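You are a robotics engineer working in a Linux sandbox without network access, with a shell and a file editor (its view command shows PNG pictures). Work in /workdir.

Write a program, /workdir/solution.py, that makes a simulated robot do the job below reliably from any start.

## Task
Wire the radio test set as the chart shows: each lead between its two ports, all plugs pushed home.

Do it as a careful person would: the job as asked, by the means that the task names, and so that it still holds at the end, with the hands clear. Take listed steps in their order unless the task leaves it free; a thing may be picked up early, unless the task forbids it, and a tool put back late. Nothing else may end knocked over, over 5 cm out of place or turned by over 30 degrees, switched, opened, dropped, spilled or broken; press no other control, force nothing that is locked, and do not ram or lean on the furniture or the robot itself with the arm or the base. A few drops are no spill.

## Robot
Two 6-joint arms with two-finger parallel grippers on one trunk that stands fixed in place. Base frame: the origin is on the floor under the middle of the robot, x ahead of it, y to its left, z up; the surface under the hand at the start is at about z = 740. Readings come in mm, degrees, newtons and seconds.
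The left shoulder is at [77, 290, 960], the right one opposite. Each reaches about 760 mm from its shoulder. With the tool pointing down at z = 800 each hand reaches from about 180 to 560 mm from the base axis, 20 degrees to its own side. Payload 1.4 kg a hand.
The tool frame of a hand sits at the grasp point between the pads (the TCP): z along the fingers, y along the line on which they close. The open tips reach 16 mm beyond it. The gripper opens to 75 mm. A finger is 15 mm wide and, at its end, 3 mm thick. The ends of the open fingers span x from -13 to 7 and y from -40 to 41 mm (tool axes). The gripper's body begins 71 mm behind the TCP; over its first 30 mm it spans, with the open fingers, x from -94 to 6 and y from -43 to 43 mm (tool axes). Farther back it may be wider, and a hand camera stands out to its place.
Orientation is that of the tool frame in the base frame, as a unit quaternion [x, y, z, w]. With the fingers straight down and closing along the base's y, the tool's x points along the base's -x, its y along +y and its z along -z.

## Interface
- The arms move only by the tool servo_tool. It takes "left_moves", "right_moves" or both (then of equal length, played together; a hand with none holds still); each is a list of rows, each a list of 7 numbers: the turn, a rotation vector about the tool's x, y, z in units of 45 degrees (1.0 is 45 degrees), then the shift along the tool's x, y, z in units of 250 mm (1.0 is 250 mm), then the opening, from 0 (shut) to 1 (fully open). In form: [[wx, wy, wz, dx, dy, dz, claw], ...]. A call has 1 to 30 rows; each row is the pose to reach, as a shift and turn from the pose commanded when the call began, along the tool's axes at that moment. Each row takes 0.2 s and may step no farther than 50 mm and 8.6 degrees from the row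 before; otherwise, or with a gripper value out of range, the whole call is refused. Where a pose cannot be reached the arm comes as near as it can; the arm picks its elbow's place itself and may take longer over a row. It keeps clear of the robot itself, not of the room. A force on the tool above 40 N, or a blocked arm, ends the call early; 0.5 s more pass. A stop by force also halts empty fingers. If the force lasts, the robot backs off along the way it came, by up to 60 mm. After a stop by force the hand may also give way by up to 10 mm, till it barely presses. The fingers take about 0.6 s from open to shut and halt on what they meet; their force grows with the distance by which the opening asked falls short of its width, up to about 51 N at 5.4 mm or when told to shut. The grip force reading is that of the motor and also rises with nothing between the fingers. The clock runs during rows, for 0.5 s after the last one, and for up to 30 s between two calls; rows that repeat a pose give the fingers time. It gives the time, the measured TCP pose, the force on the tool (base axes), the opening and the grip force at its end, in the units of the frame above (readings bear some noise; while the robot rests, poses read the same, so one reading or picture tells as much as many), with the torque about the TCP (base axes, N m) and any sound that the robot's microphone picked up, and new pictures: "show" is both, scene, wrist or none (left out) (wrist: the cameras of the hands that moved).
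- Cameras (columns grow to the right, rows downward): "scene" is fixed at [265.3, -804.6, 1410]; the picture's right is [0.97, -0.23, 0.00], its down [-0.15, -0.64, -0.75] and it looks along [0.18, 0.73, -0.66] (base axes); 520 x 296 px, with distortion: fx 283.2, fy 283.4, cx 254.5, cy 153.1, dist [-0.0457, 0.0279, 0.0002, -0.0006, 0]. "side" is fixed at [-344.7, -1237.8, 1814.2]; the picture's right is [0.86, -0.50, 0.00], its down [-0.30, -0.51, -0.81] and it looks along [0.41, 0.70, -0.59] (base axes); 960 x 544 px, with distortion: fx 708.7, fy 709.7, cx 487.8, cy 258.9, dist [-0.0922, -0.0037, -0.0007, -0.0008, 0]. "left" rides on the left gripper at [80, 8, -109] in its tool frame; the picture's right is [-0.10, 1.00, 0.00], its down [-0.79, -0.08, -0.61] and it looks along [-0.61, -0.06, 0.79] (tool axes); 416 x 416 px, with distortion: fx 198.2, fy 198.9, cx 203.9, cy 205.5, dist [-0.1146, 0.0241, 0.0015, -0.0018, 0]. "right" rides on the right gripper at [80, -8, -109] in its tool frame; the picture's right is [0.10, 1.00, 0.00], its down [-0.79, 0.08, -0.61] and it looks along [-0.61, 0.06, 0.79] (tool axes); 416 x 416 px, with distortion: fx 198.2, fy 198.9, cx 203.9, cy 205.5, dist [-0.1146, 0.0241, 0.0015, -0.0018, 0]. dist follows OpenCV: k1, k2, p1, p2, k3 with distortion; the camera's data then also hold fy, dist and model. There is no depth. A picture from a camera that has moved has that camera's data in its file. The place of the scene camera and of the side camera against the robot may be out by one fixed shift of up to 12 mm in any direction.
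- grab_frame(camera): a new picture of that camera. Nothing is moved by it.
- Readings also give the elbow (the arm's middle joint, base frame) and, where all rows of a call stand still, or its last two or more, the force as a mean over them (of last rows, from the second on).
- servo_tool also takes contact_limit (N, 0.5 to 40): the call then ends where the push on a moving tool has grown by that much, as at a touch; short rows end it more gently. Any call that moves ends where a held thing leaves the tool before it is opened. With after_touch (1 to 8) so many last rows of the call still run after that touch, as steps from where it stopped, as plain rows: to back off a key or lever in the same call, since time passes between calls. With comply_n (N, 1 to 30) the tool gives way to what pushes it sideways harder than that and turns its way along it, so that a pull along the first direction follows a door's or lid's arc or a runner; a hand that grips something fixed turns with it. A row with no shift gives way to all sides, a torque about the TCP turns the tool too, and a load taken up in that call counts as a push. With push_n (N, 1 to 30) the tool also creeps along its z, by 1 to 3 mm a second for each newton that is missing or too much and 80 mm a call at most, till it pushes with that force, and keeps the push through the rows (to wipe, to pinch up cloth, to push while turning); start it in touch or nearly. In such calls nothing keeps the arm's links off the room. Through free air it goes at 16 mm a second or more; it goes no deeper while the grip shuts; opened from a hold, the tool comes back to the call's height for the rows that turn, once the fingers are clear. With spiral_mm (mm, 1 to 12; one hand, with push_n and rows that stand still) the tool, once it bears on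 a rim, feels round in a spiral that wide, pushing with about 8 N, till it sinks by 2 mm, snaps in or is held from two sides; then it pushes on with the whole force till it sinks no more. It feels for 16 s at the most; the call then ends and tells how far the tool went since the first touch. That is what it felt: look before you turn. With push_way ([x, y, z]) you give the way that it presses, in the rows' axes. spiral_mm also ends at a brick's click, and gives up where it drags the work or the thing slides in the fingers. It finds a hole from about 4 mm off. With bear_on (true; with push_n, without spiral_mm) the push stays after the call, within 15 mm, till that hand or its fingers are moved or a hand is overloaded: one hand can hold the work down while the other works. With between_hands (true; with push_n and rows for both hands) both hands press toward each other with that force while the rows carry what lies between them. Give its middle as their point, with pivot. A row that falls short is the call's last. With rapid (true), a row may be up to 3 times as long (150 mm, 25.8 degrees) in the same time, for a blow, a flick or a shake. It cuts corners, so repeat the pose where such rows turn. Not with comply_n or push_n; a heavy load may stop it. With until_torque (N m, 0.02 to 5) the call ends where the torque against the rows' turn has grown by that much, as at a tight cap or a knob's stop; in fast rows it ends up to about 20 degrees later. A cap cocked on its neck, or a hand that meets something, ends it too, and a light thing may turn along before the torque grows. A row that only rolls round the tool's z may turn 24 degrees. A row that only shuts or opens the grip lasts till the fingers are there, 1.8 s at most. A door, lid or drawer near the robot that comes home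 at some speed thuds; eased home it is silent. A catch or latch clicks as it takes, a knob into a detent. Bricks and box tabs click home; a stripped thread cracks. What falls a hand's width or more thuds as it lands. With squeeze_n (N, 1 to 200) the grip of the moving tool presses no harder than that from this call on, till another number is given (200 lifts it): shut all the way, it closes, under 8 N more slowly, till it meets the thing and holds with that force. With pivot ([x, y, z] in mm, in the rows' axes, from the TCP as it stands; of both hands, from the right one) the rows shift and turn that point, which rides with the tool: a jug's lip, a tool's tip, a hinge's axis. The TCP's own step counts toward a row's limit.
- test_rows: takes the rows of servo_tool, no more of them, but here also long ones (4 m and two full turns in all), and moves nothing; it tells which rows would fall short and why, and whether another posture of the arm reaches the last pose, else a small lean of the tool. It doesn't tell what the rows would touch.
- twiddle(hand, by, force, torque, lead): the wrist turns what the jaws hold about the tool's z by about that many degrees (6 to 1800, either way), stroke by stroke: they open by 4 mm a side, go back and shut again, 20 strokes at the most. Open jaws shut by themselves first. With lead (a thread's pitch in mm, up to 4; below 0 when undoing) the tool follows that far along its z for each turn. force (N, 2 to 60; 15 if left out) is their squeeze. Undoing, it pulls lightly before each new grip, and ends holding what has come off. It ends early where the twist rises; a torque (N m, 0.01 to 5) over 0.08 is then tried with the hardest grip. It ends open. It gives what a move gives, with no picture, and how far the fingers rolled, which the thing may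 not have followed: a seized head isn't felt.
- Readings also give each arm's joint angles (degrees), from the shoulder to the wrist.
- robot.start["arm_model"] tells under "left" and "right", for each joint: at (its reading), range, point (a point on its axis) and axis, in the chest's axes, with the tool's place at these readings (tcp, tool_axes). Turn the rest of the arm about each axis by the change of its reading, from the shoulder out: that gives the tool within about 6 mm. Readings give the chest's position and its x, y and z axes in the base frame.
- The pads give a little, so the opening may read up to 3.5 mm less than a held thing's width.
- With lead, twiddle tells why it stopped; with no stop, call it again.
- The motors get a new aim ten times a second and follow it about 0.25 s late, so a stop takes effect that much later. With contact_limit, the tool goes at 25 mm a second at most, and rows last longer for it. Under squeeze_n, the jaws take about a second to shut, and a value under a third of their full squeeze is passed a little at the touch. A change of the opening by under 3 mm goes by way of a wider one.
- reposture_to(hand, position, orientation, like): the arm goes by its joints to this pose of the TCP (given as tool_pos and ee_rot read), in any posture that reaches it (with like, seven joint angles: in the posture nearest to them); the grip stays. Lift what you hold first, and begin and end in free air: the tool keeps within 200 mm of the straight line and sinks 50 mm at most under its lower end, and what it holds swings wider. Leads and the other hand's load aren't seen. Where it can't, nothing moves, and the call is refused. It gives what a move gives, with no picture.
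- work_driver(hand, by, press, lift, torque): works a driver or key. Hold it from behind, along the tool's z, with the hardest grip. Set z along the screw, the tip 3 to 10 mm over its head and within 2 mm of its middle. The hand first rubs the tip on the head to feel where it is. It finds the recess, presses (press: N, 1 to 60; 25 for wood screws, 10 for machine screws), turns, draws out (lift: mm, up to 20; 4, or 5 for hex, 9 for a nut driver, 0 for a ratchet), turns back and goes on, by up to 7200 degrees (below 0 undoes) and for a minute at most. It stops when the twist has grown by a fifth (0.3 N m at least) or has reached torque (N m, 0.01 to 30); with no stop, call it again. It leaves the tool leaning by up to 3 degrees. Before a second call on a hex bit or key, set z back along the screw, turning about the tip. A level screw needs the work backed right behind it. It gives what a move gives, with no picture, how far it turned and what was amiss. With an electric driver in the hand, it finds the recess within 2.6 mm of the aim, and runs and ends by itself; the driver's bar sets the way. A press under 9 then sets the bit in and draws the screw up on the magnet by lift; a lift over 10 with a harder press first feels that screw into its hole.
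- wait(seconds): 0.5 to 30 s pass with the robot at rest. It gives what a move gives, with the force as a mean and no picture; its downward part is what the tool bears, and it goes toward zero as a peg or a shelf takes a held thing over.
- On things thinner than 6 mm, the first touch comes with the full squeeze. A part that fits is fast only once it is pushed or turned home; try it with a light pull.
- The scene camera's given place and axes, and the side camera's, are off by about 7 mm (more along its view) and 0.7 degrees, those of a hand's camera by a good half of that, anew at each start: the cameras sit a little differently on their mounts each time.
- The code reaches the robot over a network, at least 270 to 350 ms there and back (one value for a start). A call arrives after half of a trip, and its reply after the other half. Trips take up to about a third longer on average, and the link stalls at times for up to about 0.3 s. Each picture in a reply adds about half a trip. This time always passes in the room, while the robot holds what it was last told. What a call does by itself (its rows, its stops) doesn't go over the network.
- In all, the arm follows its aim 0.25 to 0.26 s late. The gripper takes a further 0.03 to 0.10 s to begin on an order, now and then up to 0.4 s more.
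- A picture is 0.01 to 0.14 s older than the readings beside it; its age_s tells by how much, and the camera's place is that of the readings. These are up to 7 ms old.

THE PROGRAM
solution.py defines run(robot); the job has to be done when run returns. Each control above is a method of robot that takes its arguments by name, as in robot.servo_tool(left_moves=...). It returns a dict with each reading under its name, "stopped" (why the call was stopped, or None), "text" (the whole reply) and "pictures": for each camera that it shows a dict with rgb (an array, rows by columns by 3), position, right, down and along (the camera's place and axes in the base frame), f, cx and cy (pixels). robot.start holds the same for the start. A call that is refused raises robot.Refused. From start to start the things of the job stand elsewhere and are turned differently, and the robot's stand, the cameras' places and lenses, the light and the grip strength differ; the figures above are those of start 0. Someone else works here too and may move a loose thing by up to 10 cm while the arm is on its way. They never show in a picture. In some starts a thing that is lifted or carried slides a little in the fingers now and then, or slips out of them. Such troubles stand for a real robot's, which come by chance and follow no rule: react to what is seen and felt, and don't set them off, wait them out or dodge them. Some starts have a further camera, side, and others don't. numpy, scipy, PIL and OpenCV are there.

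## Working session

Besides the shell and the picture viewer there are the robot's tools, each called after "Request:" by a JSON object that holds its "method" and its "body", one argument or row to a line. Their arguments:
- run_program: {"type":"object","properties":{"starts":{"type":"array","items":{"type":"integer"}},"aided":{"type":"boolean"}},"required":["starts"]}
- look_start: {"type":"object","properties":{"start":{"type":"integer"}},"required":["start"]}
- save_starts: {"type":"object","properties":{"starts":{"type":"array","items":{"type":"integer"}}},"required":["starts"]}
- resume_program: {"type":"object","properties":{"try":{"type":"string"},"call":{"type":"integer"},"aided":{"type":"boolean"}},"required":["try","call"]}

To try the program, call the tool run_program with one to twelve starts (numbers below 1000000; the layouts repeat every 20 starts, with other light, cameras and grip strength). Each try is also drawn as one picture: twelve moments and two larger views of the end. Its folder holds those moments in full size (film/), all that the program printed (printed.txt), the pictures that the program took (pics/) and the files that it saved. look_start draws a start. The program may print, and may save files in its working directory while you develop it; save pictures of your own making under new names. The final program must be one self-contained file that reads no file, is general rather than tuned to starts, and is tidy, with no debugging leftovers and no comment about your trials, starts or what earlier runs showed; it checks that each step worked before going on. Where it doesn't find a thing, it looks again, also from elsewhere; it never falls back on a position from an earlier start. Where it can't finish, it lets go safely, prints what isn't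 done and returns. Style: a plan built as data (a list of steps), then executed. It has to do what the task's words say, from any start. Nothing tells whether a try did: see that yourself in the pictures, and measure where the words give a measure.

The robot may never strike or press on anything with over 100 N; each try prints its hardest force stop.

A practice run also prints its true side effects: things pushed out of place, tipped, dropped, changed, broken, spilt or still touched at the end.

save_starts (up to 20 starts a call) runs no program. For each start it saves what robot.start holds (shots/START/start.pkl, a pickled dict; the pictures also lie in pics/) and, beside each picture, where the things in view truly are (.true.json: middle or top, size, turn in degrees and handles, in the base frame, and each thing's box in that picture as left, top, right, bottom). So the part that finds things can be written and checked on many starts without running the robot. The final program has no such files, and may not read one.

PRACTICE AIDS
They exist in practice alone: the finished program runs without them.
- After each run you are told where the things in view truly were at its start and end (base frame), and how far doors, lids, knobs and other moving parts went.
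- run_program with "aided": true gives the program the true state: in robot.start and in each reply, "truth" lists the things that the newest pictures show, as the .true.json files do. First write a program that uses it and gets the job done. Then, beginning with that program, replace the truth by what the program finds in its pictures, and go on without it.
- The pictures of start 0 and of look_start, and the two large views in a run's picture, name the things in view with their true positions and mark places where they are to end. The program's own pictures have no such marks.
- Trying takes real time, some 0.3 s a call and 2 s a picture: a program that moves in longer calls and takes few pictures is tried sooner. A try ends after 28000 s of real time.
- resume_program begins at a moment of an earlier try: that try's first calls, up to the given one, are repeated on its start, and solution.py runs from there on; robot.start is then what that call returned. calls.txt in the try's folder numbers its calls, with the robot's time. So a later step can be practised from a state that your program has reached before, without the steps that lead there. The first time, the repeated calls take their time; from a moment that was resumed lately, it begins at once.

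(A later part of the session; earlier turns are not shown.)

View /workdir/v/out.png

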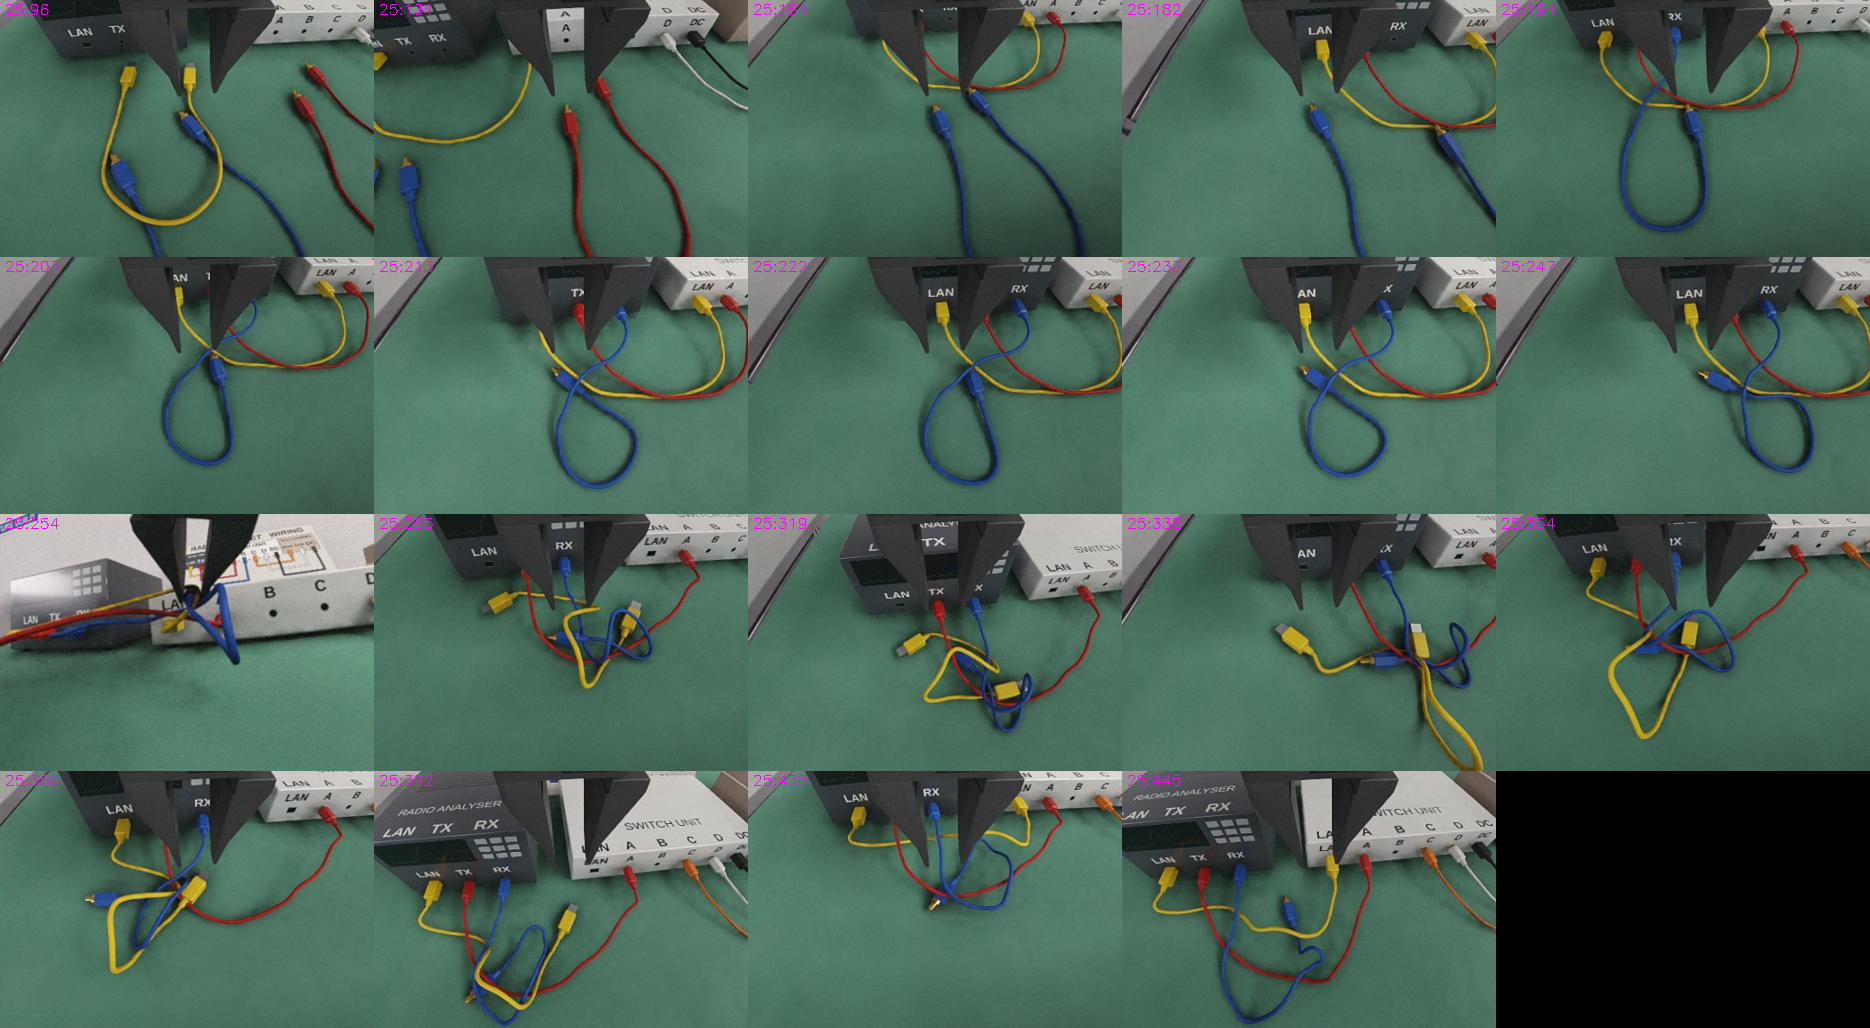

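```bash
cd /workdir && python dev/odd.py 022 22 36 39 21 24 27 31 | sed 's/ L\[[^]]*\]//g; s/[^ ]*again.[^ ]*//g' | cut -c1-190
```

```text
# 022_start21 grasps 19 clears 1
red switch A
  26 99s [(351,18,-78)] l body 0 4 0 0 c112 w593->(405,18,-78) h0.47 s14.4
  37 127s [(407,24,-80)] l body 0 18 0 3.5 c190 w358->(407,96,-80) h0.49 s12.9
  48 157s [(409,98,-68)] l work 0 c71 h0.37 s14.4 i0.26/0.7 p[2.3,1.3,0.6] SNAP
black switch DC
  71 221s [(370,-249,17),(346,-167,16)] r body 0 18 0 0 c66 w0->(364,-185,16) h0.87 s14.4
  81 244s [(364,-182,13),(370,-250,16)] r work 0 c0 h0.88 s14.0 i0.44/-1.0 p[3.5,0.1,-1.3] SNAP
blue analyser RX
  151  [(382,315,65)] l cable 1 33 0 0 c156 w457->(400,279,65) h0.67 s1.6
  163 467s [(397,281,69)] l work 0 c0 h0.76 s14.4 i0.49/-2.0 p[1.8,0.4,-2.2] SNAP
orange chamber MAIN
  217 613s [(385,-295,-68)] r cable 1 33 0 0 c131 w320->(403,-223,0) h0.56 s1.2
  228 642s [(395,-241,-36)] r work 0 c0 h0.66 s14.4 i0.58/-1.3 p[2.5,-0.2,-1.2] SNAP
inspect 12 ['blu 0.77 1.4 -1.4'] ["{PRESS blue ('analyser', 'RX') 14.0 [0.9 -0.9 -0.6] f[-0. 0. 2.]}", ' x'] ['FAILED']
# 022_start22 grasps 21 clears 3
yellow analyser LAN
  39 94s [(389,58,23)] l work 0 c0 h0.66 s14.5 i0.41/-0.8 p[-1.5,0.4,-4.4] x i0.45/-0.8 p[0.2,-2.3,-4.2] x i0.45/-0.4 p[3.4,0.9,-1.5] SNAP
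white chamber AUX
  142 411s [(457,-202,-13),(440,-257,1)] r work 0 c0 h0.88 s14.3 i0.32/2.1 p[1.3,1.2,-4.5] x SNAP
blue switch B
  168 485s [(457,253,13),(487,287,4)] l body 0 33 0 0 c97 w0->(421,235,13) h0.9 s14.3
  177 481s [(419,235,13),(487,287,2)] r work 0 c0 h0.87 s14.5 i0.44/-0.0 p[1.8,-0.6,-1.,] SNAP
blue analyser RX
  197  [(422,148,71)] l cable 0 4 0 0 c543 w281->(332,94,-36) h0.0 s2.0
  208 606s [(396,100,15)] l work 35 c237 h0.85 s14.3 i0.53/-1.6 p[1.8,0.,-0.5] SNAP
orange switch C
  223 648sin',.0)] [(393,-402,-8),(333,-484,-16)] r cable 2 18 0 0 c150 w183->(375,-294,-8) h0.0 s2.2
  234 674s [(375,-296,-4),(336,-482,141)] r work 0 c79 h0.62 s14.3 i0.42/-1.5 p[2.6,-0.5,0.4] SNAP
inspect 11 ['whi 0.75 2.8 -2.9'] ["{PRESS white ('chamber', 'AUX') 14.1 [1.4 0.9 0.8] f[-1. -1. 2.]}", ' x'] ['FAILED']
yellow analyser LAN
  275 790s [(452,139,31)] l cable 4 33 0 0 c202 w450->(452,175,31) h0.28 s1.8
  284 812s [(455,160,35)] l work 0 c79 h0.69 s14.3 i0.42/-0.8 p[3.6,0.8,-3.,] SNAP
# 022_start24 grasps 19 clears 4
red switch A
  147 414s [(401,-88,-65)] r cable 0 18 0 0 c120 w314->(401,-52,-65) h0.73 s2.7
  156 408s [(402,-55,-65)] l work 0 c0 h0.49 s14.4 i0.39/-2.7 p[1.9,0.6,-2.2] SNAP
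orange switch C
  184 512s [(343,-547,-20),(367,-421,-14)] r cable 1 18 0 0 c132 w186->(367,-457,-14) h0.0 s1.9
  193 532s [(365,-461,-25),(343,-547,-22)] r work 0 c0 h0.6 s14.4 i0.4/-1.1 p[3.,0.5,0.2] SNAP
inspect 12 ['whi 0.74 1.8 0.5'] ["{PRESS white ('switch', 'D') 14.4 [-0.1 0.5 0.4] f[-1. -0. 2.]}", ' x'] ['FAILED']
inspect 12 ['whi 0.74 1.5 0.1'] [] []
# 022_start27 grasps 21 clears 2
take_stock
FAILED
black chamber DC
  28 96s [(446,-194,-20)] r work 0 c0 h0.86 s14.2 i0.4/-1.0 p[2.7,3.3,-4.,] x i0.36/0.1 p[3.1,-0.6,-1.,] SNAP
white chamber AUX
  47 145s [(451,19,32),(502,-51,34)] r body 7 48 0 0 c104 w0->(466,-51,-17) h0.76 s14.5
  56 169s [(451,20,12),(470,-51,8)] r work 0 c0 h0.83 s14.5 i0.51/-1.6 p[2.2,-0.2,-1.,] SNAP
blue analyser RX
  142 409s [(447,360,75)] l body 0 18 0 0 c84 w69->(447,360,-38) h0.81 s14.5
  155 442s [(447,355,6)] l work 0 c0 h0.77 s14.5 i0.68/-0.6 p[2.4,-0.3,0.5] SNAP
yellow analyser LAN
  168  [(474,236,-15),(464,217,4)] l cable 4 33 0 0 c165 w849->(420,344,-15) h0.18 s2.0
  177 500s [(463,218,-17),(421,337,-16)] l work 0 c1 h0.71 s14.5 i0.53/0.2 p[2.1,0.,-1.1] SNAP
orange chamber MAIN
  216 603s [(390,-272,-80)] r cable 4 33 0 0 c153 w174->(444,-182,0) h0.0 s1.4
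  228 635s [(393,-252,-85)] r cable 4 48 0 0 c196 w261->(447,-180,0) h0.53 s1.4
  240 671s [(395,-253,-86)] r body 7 18 0 0 c270 w244->(359,-235,0) h0.66 s14.5
  252 705s [(360,-233,-62)] r work 0 c0 h0.49 s14.5 i0.55/-2.5 p[2.5,0.2,-0.2] SNAP
# 022_start31 grasps 24 clears 2
yellow switch LAN
  90 270s [(433,-10,-72)] l cable 1 33 0 0 c238 w1040->(433,62,-72) h0.37 s1.4
  100 310s [(428,63,-66)] l body 7 18 0 0 c107 w682->(446,45,33) h0.43 s14.4 {WEDGED 14.4 f[0. 0. -2.]}
  113 346s [(477,64,8)] l work 0 c0 h0.46 s14.4 i0.39/0.3 p[1.4,1.6,-4.3] x i0.38/0.3 p[1.6,-4.3,-1.5] x i0.38/0.2 p[2.9,0.7,-0.9] SNAP
red analyser TX
  138 412s [(438,90,37),(414,-131,-24)] l cable 0 18 0 0 c182 w629->(456,36,37) h0.79 s1.9
  147 436s [(462,31,21),(414,-131,-27)] l work 0 c0 h0.63 s14.4 i0.49/-0.3 p[4.2,-0.1,-0.4] SNAP
red switch A
  160 474s [(436,-50,-76)] r body 0 4 0 0 c94 w103->(364,-14,39) h0.73 s14.6
  171 505s [(389,-51,-18)] r work 0 c0 h0.48 s14.4 i0.44/-3.9 p[1.4,0.6,-3.2] SNAP
clear black chamber DC orange
  185 540s [(450,-345,6),(440,-260,6)] r cable 3 33 0 0 c163 w0->(468,-453,6) h0.7 s1.0
orange switch C
  196 566s [(429,-467,-30),(405,-505,-13)] r body 7 18 0 0 c94 w125->(411,-413,-30) h0.66 s14.4
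  205 588s [(412,-419,-22),(405,-505,-13)] r work 0 c0 h0.63 s14.4 i0.43/-2.5 p[2.2,-0.8,-1.4] SNAP
black chamber DC
  247 702s [(422,-332,-79)] r work 0 c416 h0.57 s1.9
  259 732s [(430,-328,-73)] r work 35 c863 h0.7 s14.4 i0.46/-4.1
  279 803sL[.62] [(424,-318,-82)] r cable 0 33 0 0 c919 w951->(370,-390,42) h0.2 s1.7 {WEDGED 1.2 f[2. 1. -1.]}
  295 848s [(446,-356,-59)] r work 35 c43 h0.8 s14.6 i0.55/-1.1 p[5.2,0.4,-0.8] SNAP
inspect 12 ['whi 0.72 2.2 -1.2', 'ora 0.0 -0.3 0.'] ["{PRESS white ('chamber', 'AUX') 14.4 [0. 0.5 -1.1] f[-1. -1. 2.]}", ' x'] ['FAILED']
# 022_start36 grasps 20 clears 2
take_stock
FAILED
yellow switch LAN
  148 451s [(532,156,17),(472,170,5)] l cable 0 33 0 0 c150 w3->(478,120,17) h0.55 s2.3
  157 475s [(475,116,14),(472,170,6)] l work 0 c4 h0.52 s14.4 i0.33/-0.1 p[3.8,0.1,-0.5] SNAP
orange switch C
  183 549s [(515,-429,29),(557,-505,30)] r cable 0 33 0 0 c136 w0->(479,-465,29) h0.58 s2.7
  192 575s [(478,-462,25),(557,-504,29)] r work 0 c0 h0.57 s14.4 i0.49/-0.1 p[2.1,-0.4,-0.4] SNAP
orange chamber MAIN
  206 621s,.0)] [(473,-341,-63)] r work 0 c455 h0.27 s14.4 i0.5/0.3 p[-1.2,-6.1,-11.4] i0.47/-0.7 p[0.3,-4.8,-7.6] x x i0.45/-0.4 p[0.3,-3.9,-7.1] x i0.45/-0.1 p[0.1,-5.9,-8.3] x x i0.49/-0.
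  268 795s.67,.34] [(485,-319,-59)] r cable 0 33 0 0 c161 w403->(467,-247,-59) h0.53 s2.7
  279 825s [(466,-245,-59)] r work 0 c0 h0.36 s14.4 i0.58/-0.1 p[2.3,-0.6,-0.7] SNAP
inspect 12 ['whi 0.67 3.4 5.8'] ["{PRESS white ('chamber', 'AUX') 14.1 [0.7 -0.1 -0.1] f[-0. -1. 2.]}", ' x'] ['FAILED']
# 022_start39 grasps 31 clears 4
blue analyser RX
  92 276s [(380,130,84)] l body 0 18 0 0 c69 w66->(380,130,-42) h0.85 s14.4
  102 305s [(384,126,15)] l work 0 c0 h0.8 s14.0 i0.43/-1.1 p[2.1,0.2,-0.5] SNAP
yellow switch LAN
  116 340s [(403,96,19),(431,14,5)] l cable 2 33 0 0 c144 w295->(395,50,5) h0.0 s1.6
  125 270s [(395,49,4),(401,98,1)] r work 0 c0 h0.62 s14.4 i0.36/-0.9 p[4.2,-0.1,-0.3] SNAP
red switch A
  169 487s [(399,-119,-42)] r cable 4 33 0 0 c144 w534->(417,-65,0) h0.56 s1.6
  182 519s [(393,-114,-44)] r cable 4 4 0 0 c191 w516->(411,-60,0) h0.0 s2.0
  193 552s [(380,-103,-56)] r cable 4 18 0 0 c206 w387->(416,-67,0) h0.0 s2.2
  204 580s [(390,-117,-61)] r cable 4 33 0 0 c238 w355->(444,-99,30) h0.69 s1.4
  216 612s [(456,-156,-52)] r cable 1 33 0 0 c350 w432->(456,-102,-52) h0.17 d[0.8,-0.3,4.9]
  227 637s [(450,-159,-52)] r work 0 c238 h0.31 d[4.3,2.8,4.8]
  236 657s [(448,-155,-57)] r cable 1 48 0 0 c329 w447->(448,-101,-57) h0.46 s0.0
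FAILED
orange chamber MAIN
  272 750s [(413,-505,-74)] r body 0 18 0 0 c63 w72->(413,-505,37) h0.7 s14.4
  281 775s [(412,-499,-21)] r work 0 c0 h0.58 s14.4 i0.41/-0.5 p[5.2,0.2,2.,] SNAP
black chamber DC
  305 837s [(419,-469,-31)] r cable 1 18 0 0 c127 w368->(401,-487,-31) h0.0 s2.2
  314 859s [(402,-493,-46)] r work 0 c2 h0.91 s14.2 i0.48/-1.4 p[4.3,1.3,0.2] SNAP
inspect 11 ['blu 0.88 2.2 -2.6'] ["{PRESS blue ('switch', 'B') 14.2 [1. 0. 1.4] f[-2. -2. 2.]}", ' x'] ['FAILED']
red switch A
  340 937s [(444,-155,-69)] r cable 2 18 0 0 c149 w399->(444,-101,-69) h0.0 s2.5
  352 965s [(453,-86,-45)] r work 0 c0 h0.56 s14.4 i0.45/-0.5 p[3.6,-0.3,-1.,] SNAP
inspect 12 ['blu 0.88 1.8 -2.4', 'red 0.82 0. 4.7'] ["{PRESS red ('analyser', 'TX') 14.6 [-2.3 0.5 -1. ] f[-1. 0. 2.]}", ' x'] ['FAILED']
inspect 12 ['blu 0.88 1.9 -2.2'] [] []
```

```bash
cd /workdir && wc -l src/*.py && ls runs | tail -12 && cat build.sh
```

```text
  212 src/1_model.py
  457 src/2_vision.py
  397 src/3_arm.py
  710 src/4_job.py
 1776 total
020_start19
020_start2
020_start5
021_start2
022_start21
022_start22
022_start24
022_start25
022_start27
022_start31
022_start36
022_start39
#!/bin/bash
# build.sh [job file] : development build with notes and the recorder; build.sh final : the plain program
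cd /workdir
if [ "$1" = final ]; then cat src/1_model.py src/2_vision.py src/3_arm.py src/4_job.py | grep -v '# dev$' > solution.py
else cat src/1_model.py src/2_vision.py src/3_arm.py src/4_job.py dev/notes.py $1 > main.py; cat main.py dev/wrap.py > solution.py; fi
python -c "import solution"
```

```bash
cd /workdir && cat src/4_job.py | head -560
```

```text
# ------------------------------------------------------------------ ways to take a plug

WORK_LEAN = 48.0    # with this lean the camera clears the mat and the fingers clear a unit's face
WORK = hand_pose((-14, 0, 9.6), 0, WORK_LEAN)   # the hand on a plug that it is to plug in
FINGERTIP = (0, 0, 16)
FINGER_SIDE = np.array([(x, 0, z) for z in range(16, -36, -1) for x in np.linspace(-6 - .75 * (16 - z), 6, 12)])
SPRING = 48.0       # by so many degrees at most a cable turns its plug back when that is let go
DROOP = 1.2         # by so many degrees a plug's nose hangs down in the fingers


@dataclass(frozen=True)
class Grip:
    name: tuple
    cost: float         # for its awkwardness and for what is in the fingers' way
    spot: np.ndarray    # the place taken, in the plug's frame
    hand: np.ndarray    # the hand's pose in the plug's frame
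    width: float        # of what it takes
    span: tuple         # from where to where about the spot the fingers would catch a hanging lead
    retreat: float = 0.0    # how far the plug is drawn back from under a lead before it is lifted

    @property
    def final(self):
        return self.name[0] == "work"


def finger_span(lean, height):
    """From where to where about its tip a finger reaches below some height."""
    xs, _, zs = carry(hand_pose(lean=lean), FINGER_SIDE - FINGERTIP).T
    xs = xs[zs < zs.min() + height]
    return xs.min() - 3, xs.max() + 3


def obstruction(around, spot, lean, width, span, rise=0.0):
    """A cost for what lies or hangs where the open fingers come down."""
    frame = around.plug @ spot
    return (3 * around.area(around.low, frame, *finger_span(lean, 4), width + 12, 3) * (.1 if rise else 1)
            + 3 * around.area(around.tall, frame, *finger_span(lean, 16), width + 18, 12)
            + 3 * around.hung(frame, *span, width + 11) + .45 * around.hung(frame, *finger_span(lean, 28), width + 24))


def working_grips(around):
    """The ways to take a plug for plugging it in."""
    spot, span = pose((-2, 0, 0)), (-11, 9)
    cost, over_nose = obstruction(around, spot, WORK_LEAN, 16, span), around.hung(around.plug, 7, 28, 16)
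    return [Grip(("work", retreat), cost + more, spot, WORK, 16, span, retreat)
            for retreat, more in ((0, 3 * over_nose), (35, 10 + .3 * over_nose))]


def pinch(lean, rise=0.0):
    """The hand's pose with its fingertips just over the mat, under a frame at the height of a lying plug."""
    hand = hand_pose(lean=lean) @ pose((0, 0, -16))
    return shifted(hand, (0, 0, MAT_Z + 1.4 + rise - PLUG_Z - carry(hand, FINGER_SIDE)[:, 2].min()))


def shifting_grips(around):
    """The ways to take a plug, by its body or its cable, for moving it to a better place."""
    spots = [(f"body {x}", pose((x, 0, 0)), 16, abs(x)) for x in (0, 7, -7)]
    for k, frame in enumerate(around.cable[1:]):
        frame = inverse(around.plug) @ frame
        spots.append((f"cable {k}", pose((*frame[:2, 3], 0), heading(frame)), 4.5, 40 + 6 * k))
    grips = []
    for (name, frame, width, cost), lean, turn in product(spots, (4, 18, 33, 48), (0, 180)):
        spot, span = frame @ pose(yaw=turn), finger_span(lean, 18)
        for rise in (0, 3.5) if width == 16 and lean < 20 else (0,):
            awkwardness = 45 + cost + abs(lean - 15) / 3 + turn / 9 + 5 * rise
            total = awkwardness + obstruction(around, spot, lean, width, span, rise)
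            grips.append(Grip((name, lean, turn, rise), total, spot, spot @ pinch(lean, rise), width, span))
    return grips


def level(plug):
    return pose((*plug[:2, 3], PLUG_Z), heading(plug))


def hover(hand):
    return shifted(hand @ pose((0, 0, -8)), (0, 0, 30))


# ------------------------------------------------------------------ the work

AIMS = ((0, 3.5), (0, 5), (1.7, 5), (-1.7, 5), (0, 2), (0, 7))    # where to feel for a port: to its left and above it
PUSHES = ((15, 0), (21, 2.5))   # newtons, and the degrees by which the plug is rocked meanwhile
CARRY_Z = MAT_Z + 64    # a hand at this height takes a plug over the other leads
LEAD_REACH = 335.0  # how far from its port a lead's other plug can lie
OVERHUNG = .4       # a plug that a lead will hang over more nearly than this is moved beforehand
GRASPS = 7          # for one plug, before the others get their turn
ROUNDS = 7


class Job:
    """The steps of the work. Each tells whether it went well."""

    def __init__(self, robot):
        self.scene = Scene()
        self.arms = {side: Arm(robot, side, self.scene) for side in ("left", "right")}
        self.parked = set()
        self.loose = {colour: [] for colour in CHART}   # where loose plugs were last seen
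        self.attempts = []      # where the hand has tried to take things, twice if in vain
        self.pressed = set()    # the ports whose plugs have been pushed in again
        self.proud = []         # the ports whose plugs were last seen to stand out
        self.crowding = Counter()   # how much the second lead lies in the way of the first one's plugs

    # -- getting about

    def clearance(self, hand):
        return self.scene.clearance(carry(hand, HAND))

    def can_go(self, arm, hand, spare=8.0):
        """Whether a hand gets to a pose and keeps clear of the units there, with some millimetres to spare."""
        return (arm.placed and not meets_stand(hand, spare - 20)
                and self.clearance(hand) > 3 + spare and arm.reaches(hand, spare))

    def arms_for(self, y, habit=120):
        """The arms, the nearer first; the one at work counts as so much nearer."""
        return sorted(self.arms.values(), key=lambda arm: abs(arm.points[0, 1] - y) + habit * (arm.side in self.parked))

    def arms_at(self, colour, port):
        """The arms that can plug into a port."""
        seat = self.seat(colour, port)
        return [arm for arm in self.arms_for(seat[1, 3], 30) if arm.placed and
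                all(arm.reaches(seat @ pose((x, 0, 0), 0, tilt) @ WORK) for x, tilt in ((12, 0), (-23, 9)))]

    def seat(self, colour, port):
        return self.scene.port(port) @ pose((-SHAPES[colour].shoulder, 0, 0))

    def filled_seats(self, colour):
        return [self.seat(colour, port) for port in CHART[colour] if port in self.scene.plugged]

    def travel(self, arm, goal, **options):
        """Move the empty hand, over the units if need be and with the other arm out of the way."""
        for other in self.arms:
            if other != arm.side:
                self.park(other)
        self.parked.discard(arm.side)
        return arm.move(*self.route(arm.tool, goal), **options)

    def route(self, start, goal):
        needed = min(12, self.clearance(start) - 1, self.clearance(goal) - 1)
        for lift in (None, 0, 30, 70, 120):
            way = [start, goal]
            if lift is not None:
                z = max(start[2, 3], goal[2, 3]) + lift
                way[1:1] = [shifted(end, (-.3 * (z - end[2, 3]), 0, z - end[2, 3])) for end in way if z > end[2, 3]]
            if all(self.clearance(hand) > needed for a, b in zip(way, way[1:]) for hand in line(a, b, 12)):
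                break
        return way[1:]

    def park(self, side):
        arm = self.arms[side]
        rest = hand_pose((310, np.sign(arm.points[0, 1]) * 470, 960), 0, 10)
        for _ in range(2):
            if side not in self.parked:
                arm.move(*self.route(arm.tool, rest), rest=0)
                if gap(arm.tool, rest) < 60:
                    self.parked.add(side)
        return side in self.parked

    def look_down(self, spot, heights=(825, 890)):
        """A view from above of a spot on the mat, or None if no hand gets there."""
        for back, lean in ((5, 5), (45, 15), (-45, 0), (100, 30)):
            for z in heights:
                hand = hand_pose((spot[0] - back, spot[1], z + lean), 0, lean)
                for arm in self.arms_for(spot[1]):
                    if self.can_go(arm, hand):
                        arm.claw = JAW
                        self.travel(arm, hand, show="wrist")
                        return arm.look()
        return None

    # -- finding things

    def survey(self, side):
        """Find the units, and from them and its own fingers where this hand truly is."""
        arm, scene, out = self.arms[side], self.scene, 1 if side == "left" else -1
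        wanted = {"switch", "analyser" if out > 0 else "chamber"}
        views = []
        for x, y, z, yaw in ((370, 170, 850, 0), (370, 350, 850, -15), (370, 10, 850, 10),
                             (350, 90, 880, 0), (380, 260, 830, -25), (350, 430, 880, 0), (350, -60, 880, 0)):
            if len(views) >= 3 and arm.placed and wanted <= set(scene.found):
                break
            self.travel(arm, hand_pose((x, out * y - 20, z), out * yaw, 40), rest=3, show="wrist")
            views.append(arm.picture())
            if len(views) == 3:
                arm.tool_in_camera = find_tool(views, arm.tool_in_camera, arm.opening)
            for view in views if len(views) >= 3 else []:
                if view.hand is None or len(view.agreeing) < 2:
                    arm.predict(view)
                    for name in UNITS:
                        if not arm.placed or name not in scene.found:
                            scene.search(view, name, not scene.found)
                    if arm.placed:
                        scene.learn(view, (7, 4))
        note(arm, "survey", side, [len(view.agreeing) for view in views], scene.found, scene.state[-9:])  # dev
        return arm.placed and wanted <= set(scene.found)

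    def take_stock(self):
        """Note the loose plugs, and which leads lie in the way of which."""
        for y in (-320, -100, 100, 320):
            view = self.look_down(carry(self.scene.face("switch"), (-115, y, 0)), (875, 830))
            for colour in CHART if view else ():
                for plug in self.sightings(view, colour, .55):
                    if len(self.loose[colour]) < 2 and all(gap(plug, other) > 25 for other in self.loose[colour]):
                        self.loose[colour].append(plug)
                        around = Surroundings(view, colour, plug)
                        for other, mask in around.leads.items():
                            self.crowding[colour, other] += min(around.area(mask, plug, -15, 10, 36, 3) / 40, 1)
        note(None, "stock", {c: [brief(p) for p in self.loose[c]] for c in CHART}, {k: round(v, 1) for k, v in self.crowding.items() if v > .1})  # dev
        return all(len(plugs) == 2 for plugs in self.loose.values())

    def sightings(self, view, colour, least):
        """The loose plugs of a lead in a view, the surest first."""
        seats = self.filled_seats(colour)
        found = sorted(find_plugs(view, colour, self.scene.on_mat), key=lambda each: -each[1])
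        view.fits = [round(float(fit), 2) for _, fit in found]  # dev
        return [level(plug) for plug, fit in found if fit > least and
                all(gap(plug, seat) < 470 and np.linalg.norm(view.project(plug[:3, 3]) - view.project(seat[:3, 3])) > 10
                    for seat in seats)][:2 - len(seats)]

    def pick_out(self, colour, port):
        """Of a lead's loose plugs, the one that goes to this port without crossing the cable."""
        outer = max if port == CHART[colour][0] else min
        return outer(self.loose[colour], key=lambda plug: plug[1, 3], default=None)

    def lookouts(self, colour):
        """Spots on the mat about which a lead may lie, the likeliest first."""
        middle = np.mean([self.scene.port(end)[:3, 3] for end in CHART[colour]], axis=0) - (100, 0, 0)
        spots = [self.scene.face("switch") @ pose((x, y, 0)) for x in (-70, -190) for y in range(-480, 481, 160)]
        spots = [spot[:3, 3] for spot in spots if all(gap(spot, seat) < 430 for seat in self.filled_seats(colour))]
        return sorted(spots, key=lambda spot: np.linalg.norm(spot - middle))

    def locate(self, colour, port):
        """Find the plug for a port and what lies about it, searching the mat if it is not where it was."""
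        spots = self.lookouts(colour)
        for tries in range(len(spots) + 3):
            plug = self.pick_out(colour, port)
            if plug is None and not spots:
                break
            spot = spots.pop(0) if plug is None else plug[:3, 3]
            view = self.look_down(spot, (825, 890) if plug is not None else (875, 830))
            seen = self.sightings(view, colour, .45 if tries < 3 else .33) if view else []
            if view and plug is not None and all(gap(plug, new) > 45 for new in seen):
                partly_hidden, fit = fit_plug(view, colour, plug, ON_MAT, 4)
                seen += [level(partly_hidden)] if fit > .3 else []
                view.fits.append(("again", round(float(fit), 2)))  # dev
            unseen = [old for old in self.loose[colour]
                      if np.linalg.norm(old[:2, 3] - spot[:2]) > 130 and all(gap(old, new) > 45 for new in seen)]
            self.loose[colour] = (seen + unseen)[:2 - len(self.filled_seats(colour))]
            plug = self.pick_out(colour, port)
            view and note(view.arm, "locate", len(view.agreeing), view.fits, [brief(p) for p in self.loose[colour]])  # dev
            if any(plug is new for new in seen) and (np.linalg.norm(plug[:2, 3] - spot[:2]) < 50 or tries > 3):
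                return Surroundings(view, colour, plug, self.strung())
        return None

    # -- taking a plug and laying it down

    def staleness(self, hand):
        """A cost for trying a grasp that is much like earlier ones."""
        apart = [np.r_[carry(hand, FINGERTIP) - carry(old, FINGERTIP), 25 * twist_of(inverse(old) @ hand)[3:]]
                 for old in self.attempts if gap(old, hand) < 30]
        return sum(45 * np.exp(-each @ each / 9 ** 2) for each in apart)

    def choose_grip(self, around, colour, port, moves=0, coming=()):
        """The best cost, arm and grip, and the place to move the plug to if it isn't plugged in at once."""
        grips = shifting_grips(around) + ([] if coming else working_grips(around))
        costs = [grip.cost + self.staleness(around.plug @ grip.hand) + 25 * moves * (not grip.final) for grip in grips]
        plugging = self.arms_at(colour, port)
        choices, places = [], None
        for cost, grip in sorted(zip(costs, grips), key=lambda each: each[0]):
            hand = around.plug @ grip.hand
            if len(choices) >= 10 or any(choice[0] <= cost for choice in choices):
                break
            stations = hand, hover(hand), hover(around.plug @ pose((-grip.retreat, 0, 0)) @ grip.hand)
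            arm = next((arm for arm in (plugging if grip.final else self.arms_for(hand[1, 3]))
                        if all(self.can_go(arm, station, 0) for station in stations)), None)
            if arm and grip.final:
                choices.append((cost, arm, grip, None))
            elif arm:
                places = places or self.clear_places(around, colour, port, plugging, coming)
< truncated lines 279-296 >
...g) + np.clip(share * turn, -130, 130))
            pull = place[:2, 3] - anchor[:2]
            spring = wrapped(np.degrees(np.arctan2(pull[1], pull[0])) - heading(place))
            rest = place @ pose(yaw=np.clip(spring, -SPRING, SPRING))
            if (self.scene.room(place[None, :3, 3])[0] < 55 or place[0, 3] < 290
                    or any(gap(place, end) > max(300, gap(plug, end)) for end in tether)
                    or (not shift.any() and abs(wrapped(heading(rest) - heading(plug))) < 25)):
                continue
            cost = (around.area(around.foreign, rest, -25, 20, 46, 3) + around.hung(rest, -26, 38, 52)
                    + 250 * self.overhang(coming, rest) + 60 * self.encloses(foreign, rest) + 60 * around.unseen(rest)
                    + .25 * np.linalg.norm(shift) + .05 * gap(place, target) + 4 * share
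                    + .4 * abs(wrapped(heading(rest) - heading(target))) + .5 * max(0, 70 - np.linalg.norm(pull)))
            places.append((cost, place, rest))
        handy, others = [], []
        for cost, place, rest in sorted(places, key=lambda each: each[0])[:250]:
            if any(self.can_go(arm, hover(rest @ WORK)) and self.can_go(arm, rest @ WORK) for arm in plugging):
                handy.append((cost, place))
            else:
                others.append((cost + (70 if coming else 100 + .6 * gap(place, target)), place))
            if len(handy) == 30:
                break
        return handy + sorted(others, key=lambda each: each[0])[:15]

    @staticmethod
    def hindrance(around, grip, place):
        """How much the fingers would brush on the way to a place: they must not drag a hanging lead."""
        return sum(around.hung(each @ grip.spot, *grip.span, grip.width + 18)
                   + .1 * around.area(around.tall, each, -20, 25, 24, 12) for each in line(around.plug, place, 15, 40))

    def can_carry(self, arm, grip, plug, place):
        return self.can_go(arm, place @ grip.hand, 0) and all(
            self.scene.clearance(np.vstack([carry(each @ grip.hand, HAND), carry(each, (27, 0, 0))])) > 2
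            for each in line(plug, place, 15, 20))

    def close_on(self, arm, goal):
        """Bring the open fingers down to a goal on the mat and shut them, unless something holds them up."""
        arm.settle(shifted(goal, (0, 0, 15)), FINGERTIP, (3, 1.5, 4), 12)
        for depth in (-.3, -1, -1.7):
            arm.creep(shifted(goal, (0, 0, depth)), FINGERTIP, touch=True)
            along, left, up = arm.miss(goal, FINGERTIP)
            note(arm, "down", np.r_[along, left, up])  # dev
            if (abs(along) < 3.5 and abs(left) < 3 and up < 1.2) or up > 6:
                break
        if up < 3:
            arm.grip(0)
            note(arm, "shut", arm.opening)  # dev
        return up < 3

    def take(self, arm, colour, plug, grip):
        """Close the fingers on a plug. Gives its pose in the tool's frame, or None with the hand clear."""
        arm.claw = opening = grip.width + 10
        self.attempts.append(plug @ grip.hand)
        if self.travel(arm, hover(plug @ grip.hand), show="wrist"):
            view = arm.look()
            seen, fit = fit_plug(view, colour, plug, (2, 8, 1.5, 8, 2, 3), 10)
            note(arm, "hover", len(view.agreeing), round(float(fit), 2), rel(plug, seen))  # dev
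            if fit < .12 and view.shows(carry(plug, box((-12, 12), (-7, 7), (0,)))).all():
                return None
            goal = (level(seen) if fit > .4 else plug) @ grip.hand
            if self.close_on(arm, goal) and (11 if grip.final else 0) <= arm.opening < 15.8:
                along, _, up = arm.miss(goal, FINGERTIP)
                self.loose[colour] = [other for other in self.loose[colour] if other is not plug]
                return inverse(grip.hand) @ pose((-along, 0, -up), 0, -DROOP)
            self.set_free(arm, opening)
        self.attempts.append(plug @ grip.hand)
        return None

    def let_go(self, arm, opening=JAW):
        arm.grip(opening)
        arm.move(shifted(arm.tool @ pose((0, 0, -22)), (0, 0, 28)), pace=14, rest=0)

    def set_free(self, arm, opening):
        """Let go on the mat. Its cable can twist a plug till it jams between the fingers: feel for that."""
        place = arm.tool
        for wider in (48, 70):
            self.let_go(arm, opening)
            arm.grip(0)
            if arm.opening < 1:
                break
            note(arm, "WEDGED", arm.opening)  # dev
            arm.move(place, pace=10, touch=True)
            opening = wider
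        else:
            self.let_go(arm, opening)
        arm.claw = JAW

    def lay_down(self, arm, colour, grip, place):
        """Carry the held plug to a place and leave it there. A plug that is lost is noted where the hand is."""
        hand = place @ grip.hand
        z = CARRY_Z if grip.final else hand[2, 3] + 7
        way = [shifted(end, (0, 0, z - end[2, 3])) for end in (arm.tool, hand)]
        if grip.final and arm.opening < .8:
            place = level(arm.tool)
        elif not arm.move(*way, shifted(hand, (0, 0, 1)), pace=16 if grip.final else 10, touch=True):
            place = level(arm.tool @ inverse(grip.hand))
        self.loose[colour].append(place)
        self.set_free(arm, grip.width + 10)

    def cable_holds(self, colour, port):
        """Hand poses on a lead's cable, those first that seem nearest to its loose plug and are least hindered."""
        plug, holds = self.pick_out(colour, port), []
        for spot in self.lookouts(colour)[:4] if plug is None else [plug[:3, 3] - (60, 0, 0)]:
            view = self.look_down(spot, (875, 830))
            for frame, clutter in find_cable(view, colour) if view else ():
                cost = self.scene.room(frame[None, :3, 3])[0] if plug is None else gap(frame, plug)
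                cost += sum(np.interp(gap(frame, seat), (80, 120, 250), (500, 130, 0))
                            for seat in self.filled_seats(colour))
                for lean, turn in product((18, 33, 48), (0, 180)):
                    hand = frame @ pose(yaw=turn) @ pinch(lean)
                    holds.append((cost + 300 * clutter + self.staleness(hand), hand))
        return [hand for _, hand in sorted(holds, key=lambda hold: hold[0])]

    def draw_out(self, colour, port):
        """Pull a lead into the open by its cable, for a plug that is hidden or can't be got at."""
        x, y, _ = self.scene.port(port)[:3, 3]
        for hand in self.cable_holds(colour, port):
            end = shifted(hand, (np.clip(x - 170 - hand[0, 3], -120, 60), np.clip((y - hand[1, 3]) / 4, -80, 80), 0))
            for arm in self.arms_for(hand[1, 3]):
                if all(self.can_go(arm, station, 0) for station in (hand, hover(hand), end)):
                    note(arm, "DRAW OUT", brief(hand @ hand_pose()), brief(end))  # dev
                    arm.claw = 16
                    self.attempts.append(hand)
                    self.travel(arm, hover(hand), show="wrist")
                    arm.look()
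                    if self.close_on(arm, hand):
                        arm.move(shifted(arm.tool, (0, 0, 5)), shifted(end, (0, 0, 5)), pace=10, touch=True)
                    self.set_free(arm, 16)
                    return True
        return False

    def clear(self, colour, coming):
        """Move a lead's plugs from where the first of the leads that come before it is going to hang."""
        def overhung(plug):
            return self.overhang(coming[:1], plug) > OVERHUNG

        for port, plug in self.awaited(colour).items():
            if plug is not None and plug is self.pick_out(colour, port) and overhung(plug):
                note(None, "== clear", colour, port, coming)  # dev
                around = self.locate(colour, port)
                choice = around and overhung(around.plug) and self.choose_grip(around, colour, port, 0, coming)
                if choice and choice[0] < 400 and not overhung(choice[3]):
                    cost, arm, grip, place = choice
                    note(arm, "grip", arm.side, grip.name, round(grip.cost), round(cost), "work", 0, brief(place))  # dev
                    if self.take(arm, colour, around.plug, grip) is not None:
                        self.lay_down(arm, colour, grip, place)
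        return True

    # -- plugging in

    @staticmethod
    def in_hand(view, colour, held):
        """The plug's pose in the tool's frame, set right by a picture."""
        view.sort_colours(.4)
        guess = view.pose @ view.arm.tool_in_camera @ held
        rolled = guess @ pose(roll=30 if SHAPES[colour] is HEX and view.opening < 13.4 else 0)
        plug, fit = fit_plug(view, colour, rolled, (.5, .7, 2.5, 3, 1, 1), 5, True)
        up = carry(inverse(guess), plug[:3, 3])[2]
        note(view.arm, "in hand", round(float(fit), 2), round(float(up), 1))  # dev
        return held @ pose((0, 0, up - np.clip(up / 2, -1, 1))) if fit > .33 else held

    def plug_in(self, arm, colour, port, grip, held):
        """Bring the held plug to its port, feel for the hole and push it home."""
        scene, shape = self.scene, SHAPES[colour]

        def goal(depth, left=0.0, up=0.0, tilt=shape.tilt):
            """The hand's pose with the plug's tip so far inside the port."""
            return scene.port(port) @ pose((depth, left, up), 0, tilt) @ pose((-shape.tip, 0, 0)) @ inverse(held)

        def tip():
            return carry(inverse(scene.port(port)) @ arm.tool @ held, (shape.tip, 0, 0))

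        back = np.clip(50 - scene.room(arm.tool[None, :3, 3])[0], 0, 15) + 15 * (tip()[0] > -35)
        drawn = arm.tool @ held @ pose((-max(back, grip.retreat), 0, 0)) @ inverse(held)
        lifted = shifted(drawn, (0, 0, 4 if grip.retreat else 12))
        high = shifted(lifted, (-back / 2, 0, max(0, CARRY_Z - lifted[2, 3])))
        going = arm.move(lifted, high, *self.route(high, goal(-32, 0, 22)), goal(-14, 0, 5), pace=22, show="wrist")
        drifts, lack = [0.0], 0.0   # how far the tip slid sideways, and by how much it fell short of the hole's height
        for left, up in AIMS:
            if not going or arm.opening < 9:
                break
            view = arm.look()
            held = self.in_hand(view, colour, held)
            note(arm, "standoff", view.agreeing.count(port[0]), tip())  # dev
            left, up = left - np.mean(drifts), max(up - lack, 0)
            arm.settle(goal(-4, left, up), carry(held, (shape.tip, 0, 0)), (2.5, .7, 1.5), 4)
            depth, first_left, first_up = tip()
            note(arm, "ready", tip())  # dev
            if np.hypot(first_left - left, first_up - up) > 7:     # a caught lead holds the hand back
                break
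            # Pressed on the face above the port, the tip slides down with the soft wrist till the hole takes it.
            steps = np.arange(1.5, 7.6 + max(up, 4) - depth, 1.5)
            arm.follow([shifted(arm.tool, step * scene.port(port)[:3, 0]) for step in steps], touch=True, idle=.25)
            depth, left, up = tip()
            note(arm, "probe", tip())  # dev
            if (up > -4.5 or (len(drifts) > 1 and up > -9)) and self.push_home(
                    arm, lambda depth, tilt: goal(depth, left, up, tilt), shape, depth, shape.tilt):
                return True
            drifts.append((left - first_left) * np.clip(first_up / max(first_up - up, 1), 0, 1))
            lack = up + 1 if up > 2 else 0.0
            depth, left, up = tip()
            if depth < 4:   # the tip is on the face, which tells how far it stands out of the fingers
                held = held @ pose((np.clip(.5 - depth, -2, 3), 0, 0))
            popped = scene.popped
            going = arm.move(goal(-6, left, up), goal(-14, 0, 5), pace=4, show="wrist")
            scene.popped = popped
        return False

    def push_home(self, arm, goal, shape, depth, tilt, pushes=PUSHES):
        """Level the plug under a light push, then push till it is heard to snap in."""
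        way = (goal(0, -6) @ inverse(WORK))[:3, 0]
        home = shape.tip - shape.shoulder + 1
        rows = [(goal(depth + 1, tilt * share), 5) for share in (.75, .5, .25, 0)]
        for force, rocking in pushes:
            rows += [(goal(home, 0), force * share) for share in (.45, .65, .85)]
            rows += [(goal(home, rocking * side), force) for side in (1, 1, -1, -1, 0)]
            rows += [(goal(home, 0), force * share) for share in (.7, .35, .1, 0)]
            arm.follow([hand for hand, _ in rows], pushes=[way * push for _, push in rows], touch=True, rest=1)
            note(arm, "push", arm.heard, rel(goal(home, 0) @ inverse(WORK), arm.tool @ inverse(WORK)))  # dev
            if "snap" in arm.heard:
                return True
            if arm.opening < 9 or gap(arm.tool, goal(home, 0)) > 10:
                break
            rows = []
        return False

    def connect(self, colour, port):
        """Get one plug of a lead into its port, moving it clear of other things first if need be."""
        moves = pulls = 0
        for _ in range(GRASPS):
            if port in self.scene.plugged:
                break
            if max(arm.reply["clock"] for arm in self.arms.values()) > 2000: return False  # dev
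            around = self.locate(colour, port)
            choice = around and self.choose_grip(around, colour, port, moves)
            if choice is None:
                pulls += 1
                if pulls > 2 or not self.draw_out(colour, port):
                    break
                continue
            cost, arm, grip, place = choice
            note(arm, "grip", arm.side, grip.name, round(grip.cost), round(cost), "work", round(min(g.cost for g in working_grips(around))), place is not None and brief(place))  # dev
            held = self.take(arm, colour, around.plug, grip)
            if held is None:
                continue
            if not grip.final:
                moves += 1
                self.lay_down(arm, colour, grip, place)
            elif self.plug_in(arm, colour, port, grip, held):
                self.scene.plugged.add(port)
                self.let_go(arm)
            else:
                self.lay_down(arm, colour, grip, around.plug @ pose((-grip.retreat, 0, 0)))
        return port in self.scene.plugged

    # -- checking the work

    def seated(self, view, colour, port):
        """How far a view shows a plug to stand out beyond its seat and how askew, or None if it shows none there."""
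        seat = self.seat(colour, port)
        guesses = [seat @ pose((-out, 0, 0), roll=roll) for out in (0, 5) for roll in (0, 30)]
        plug, fit = max((fit_plug(view, colour, guess, (5, 2, .7, 10, 2, 6), 4) for guess in guesses),
                        key=lambda each: each[1])
        plug = inverse(seat) @ plug
        note(view.arm, "seat", colour, port, round(float(fit), 2), np.r_[-plug[0, 3], heading(plug)])  # dev
        return (-plug[0, 3], abs(heading(plug))) if fit > .4 and abs(plug[1, 3]) < 7 else None
```

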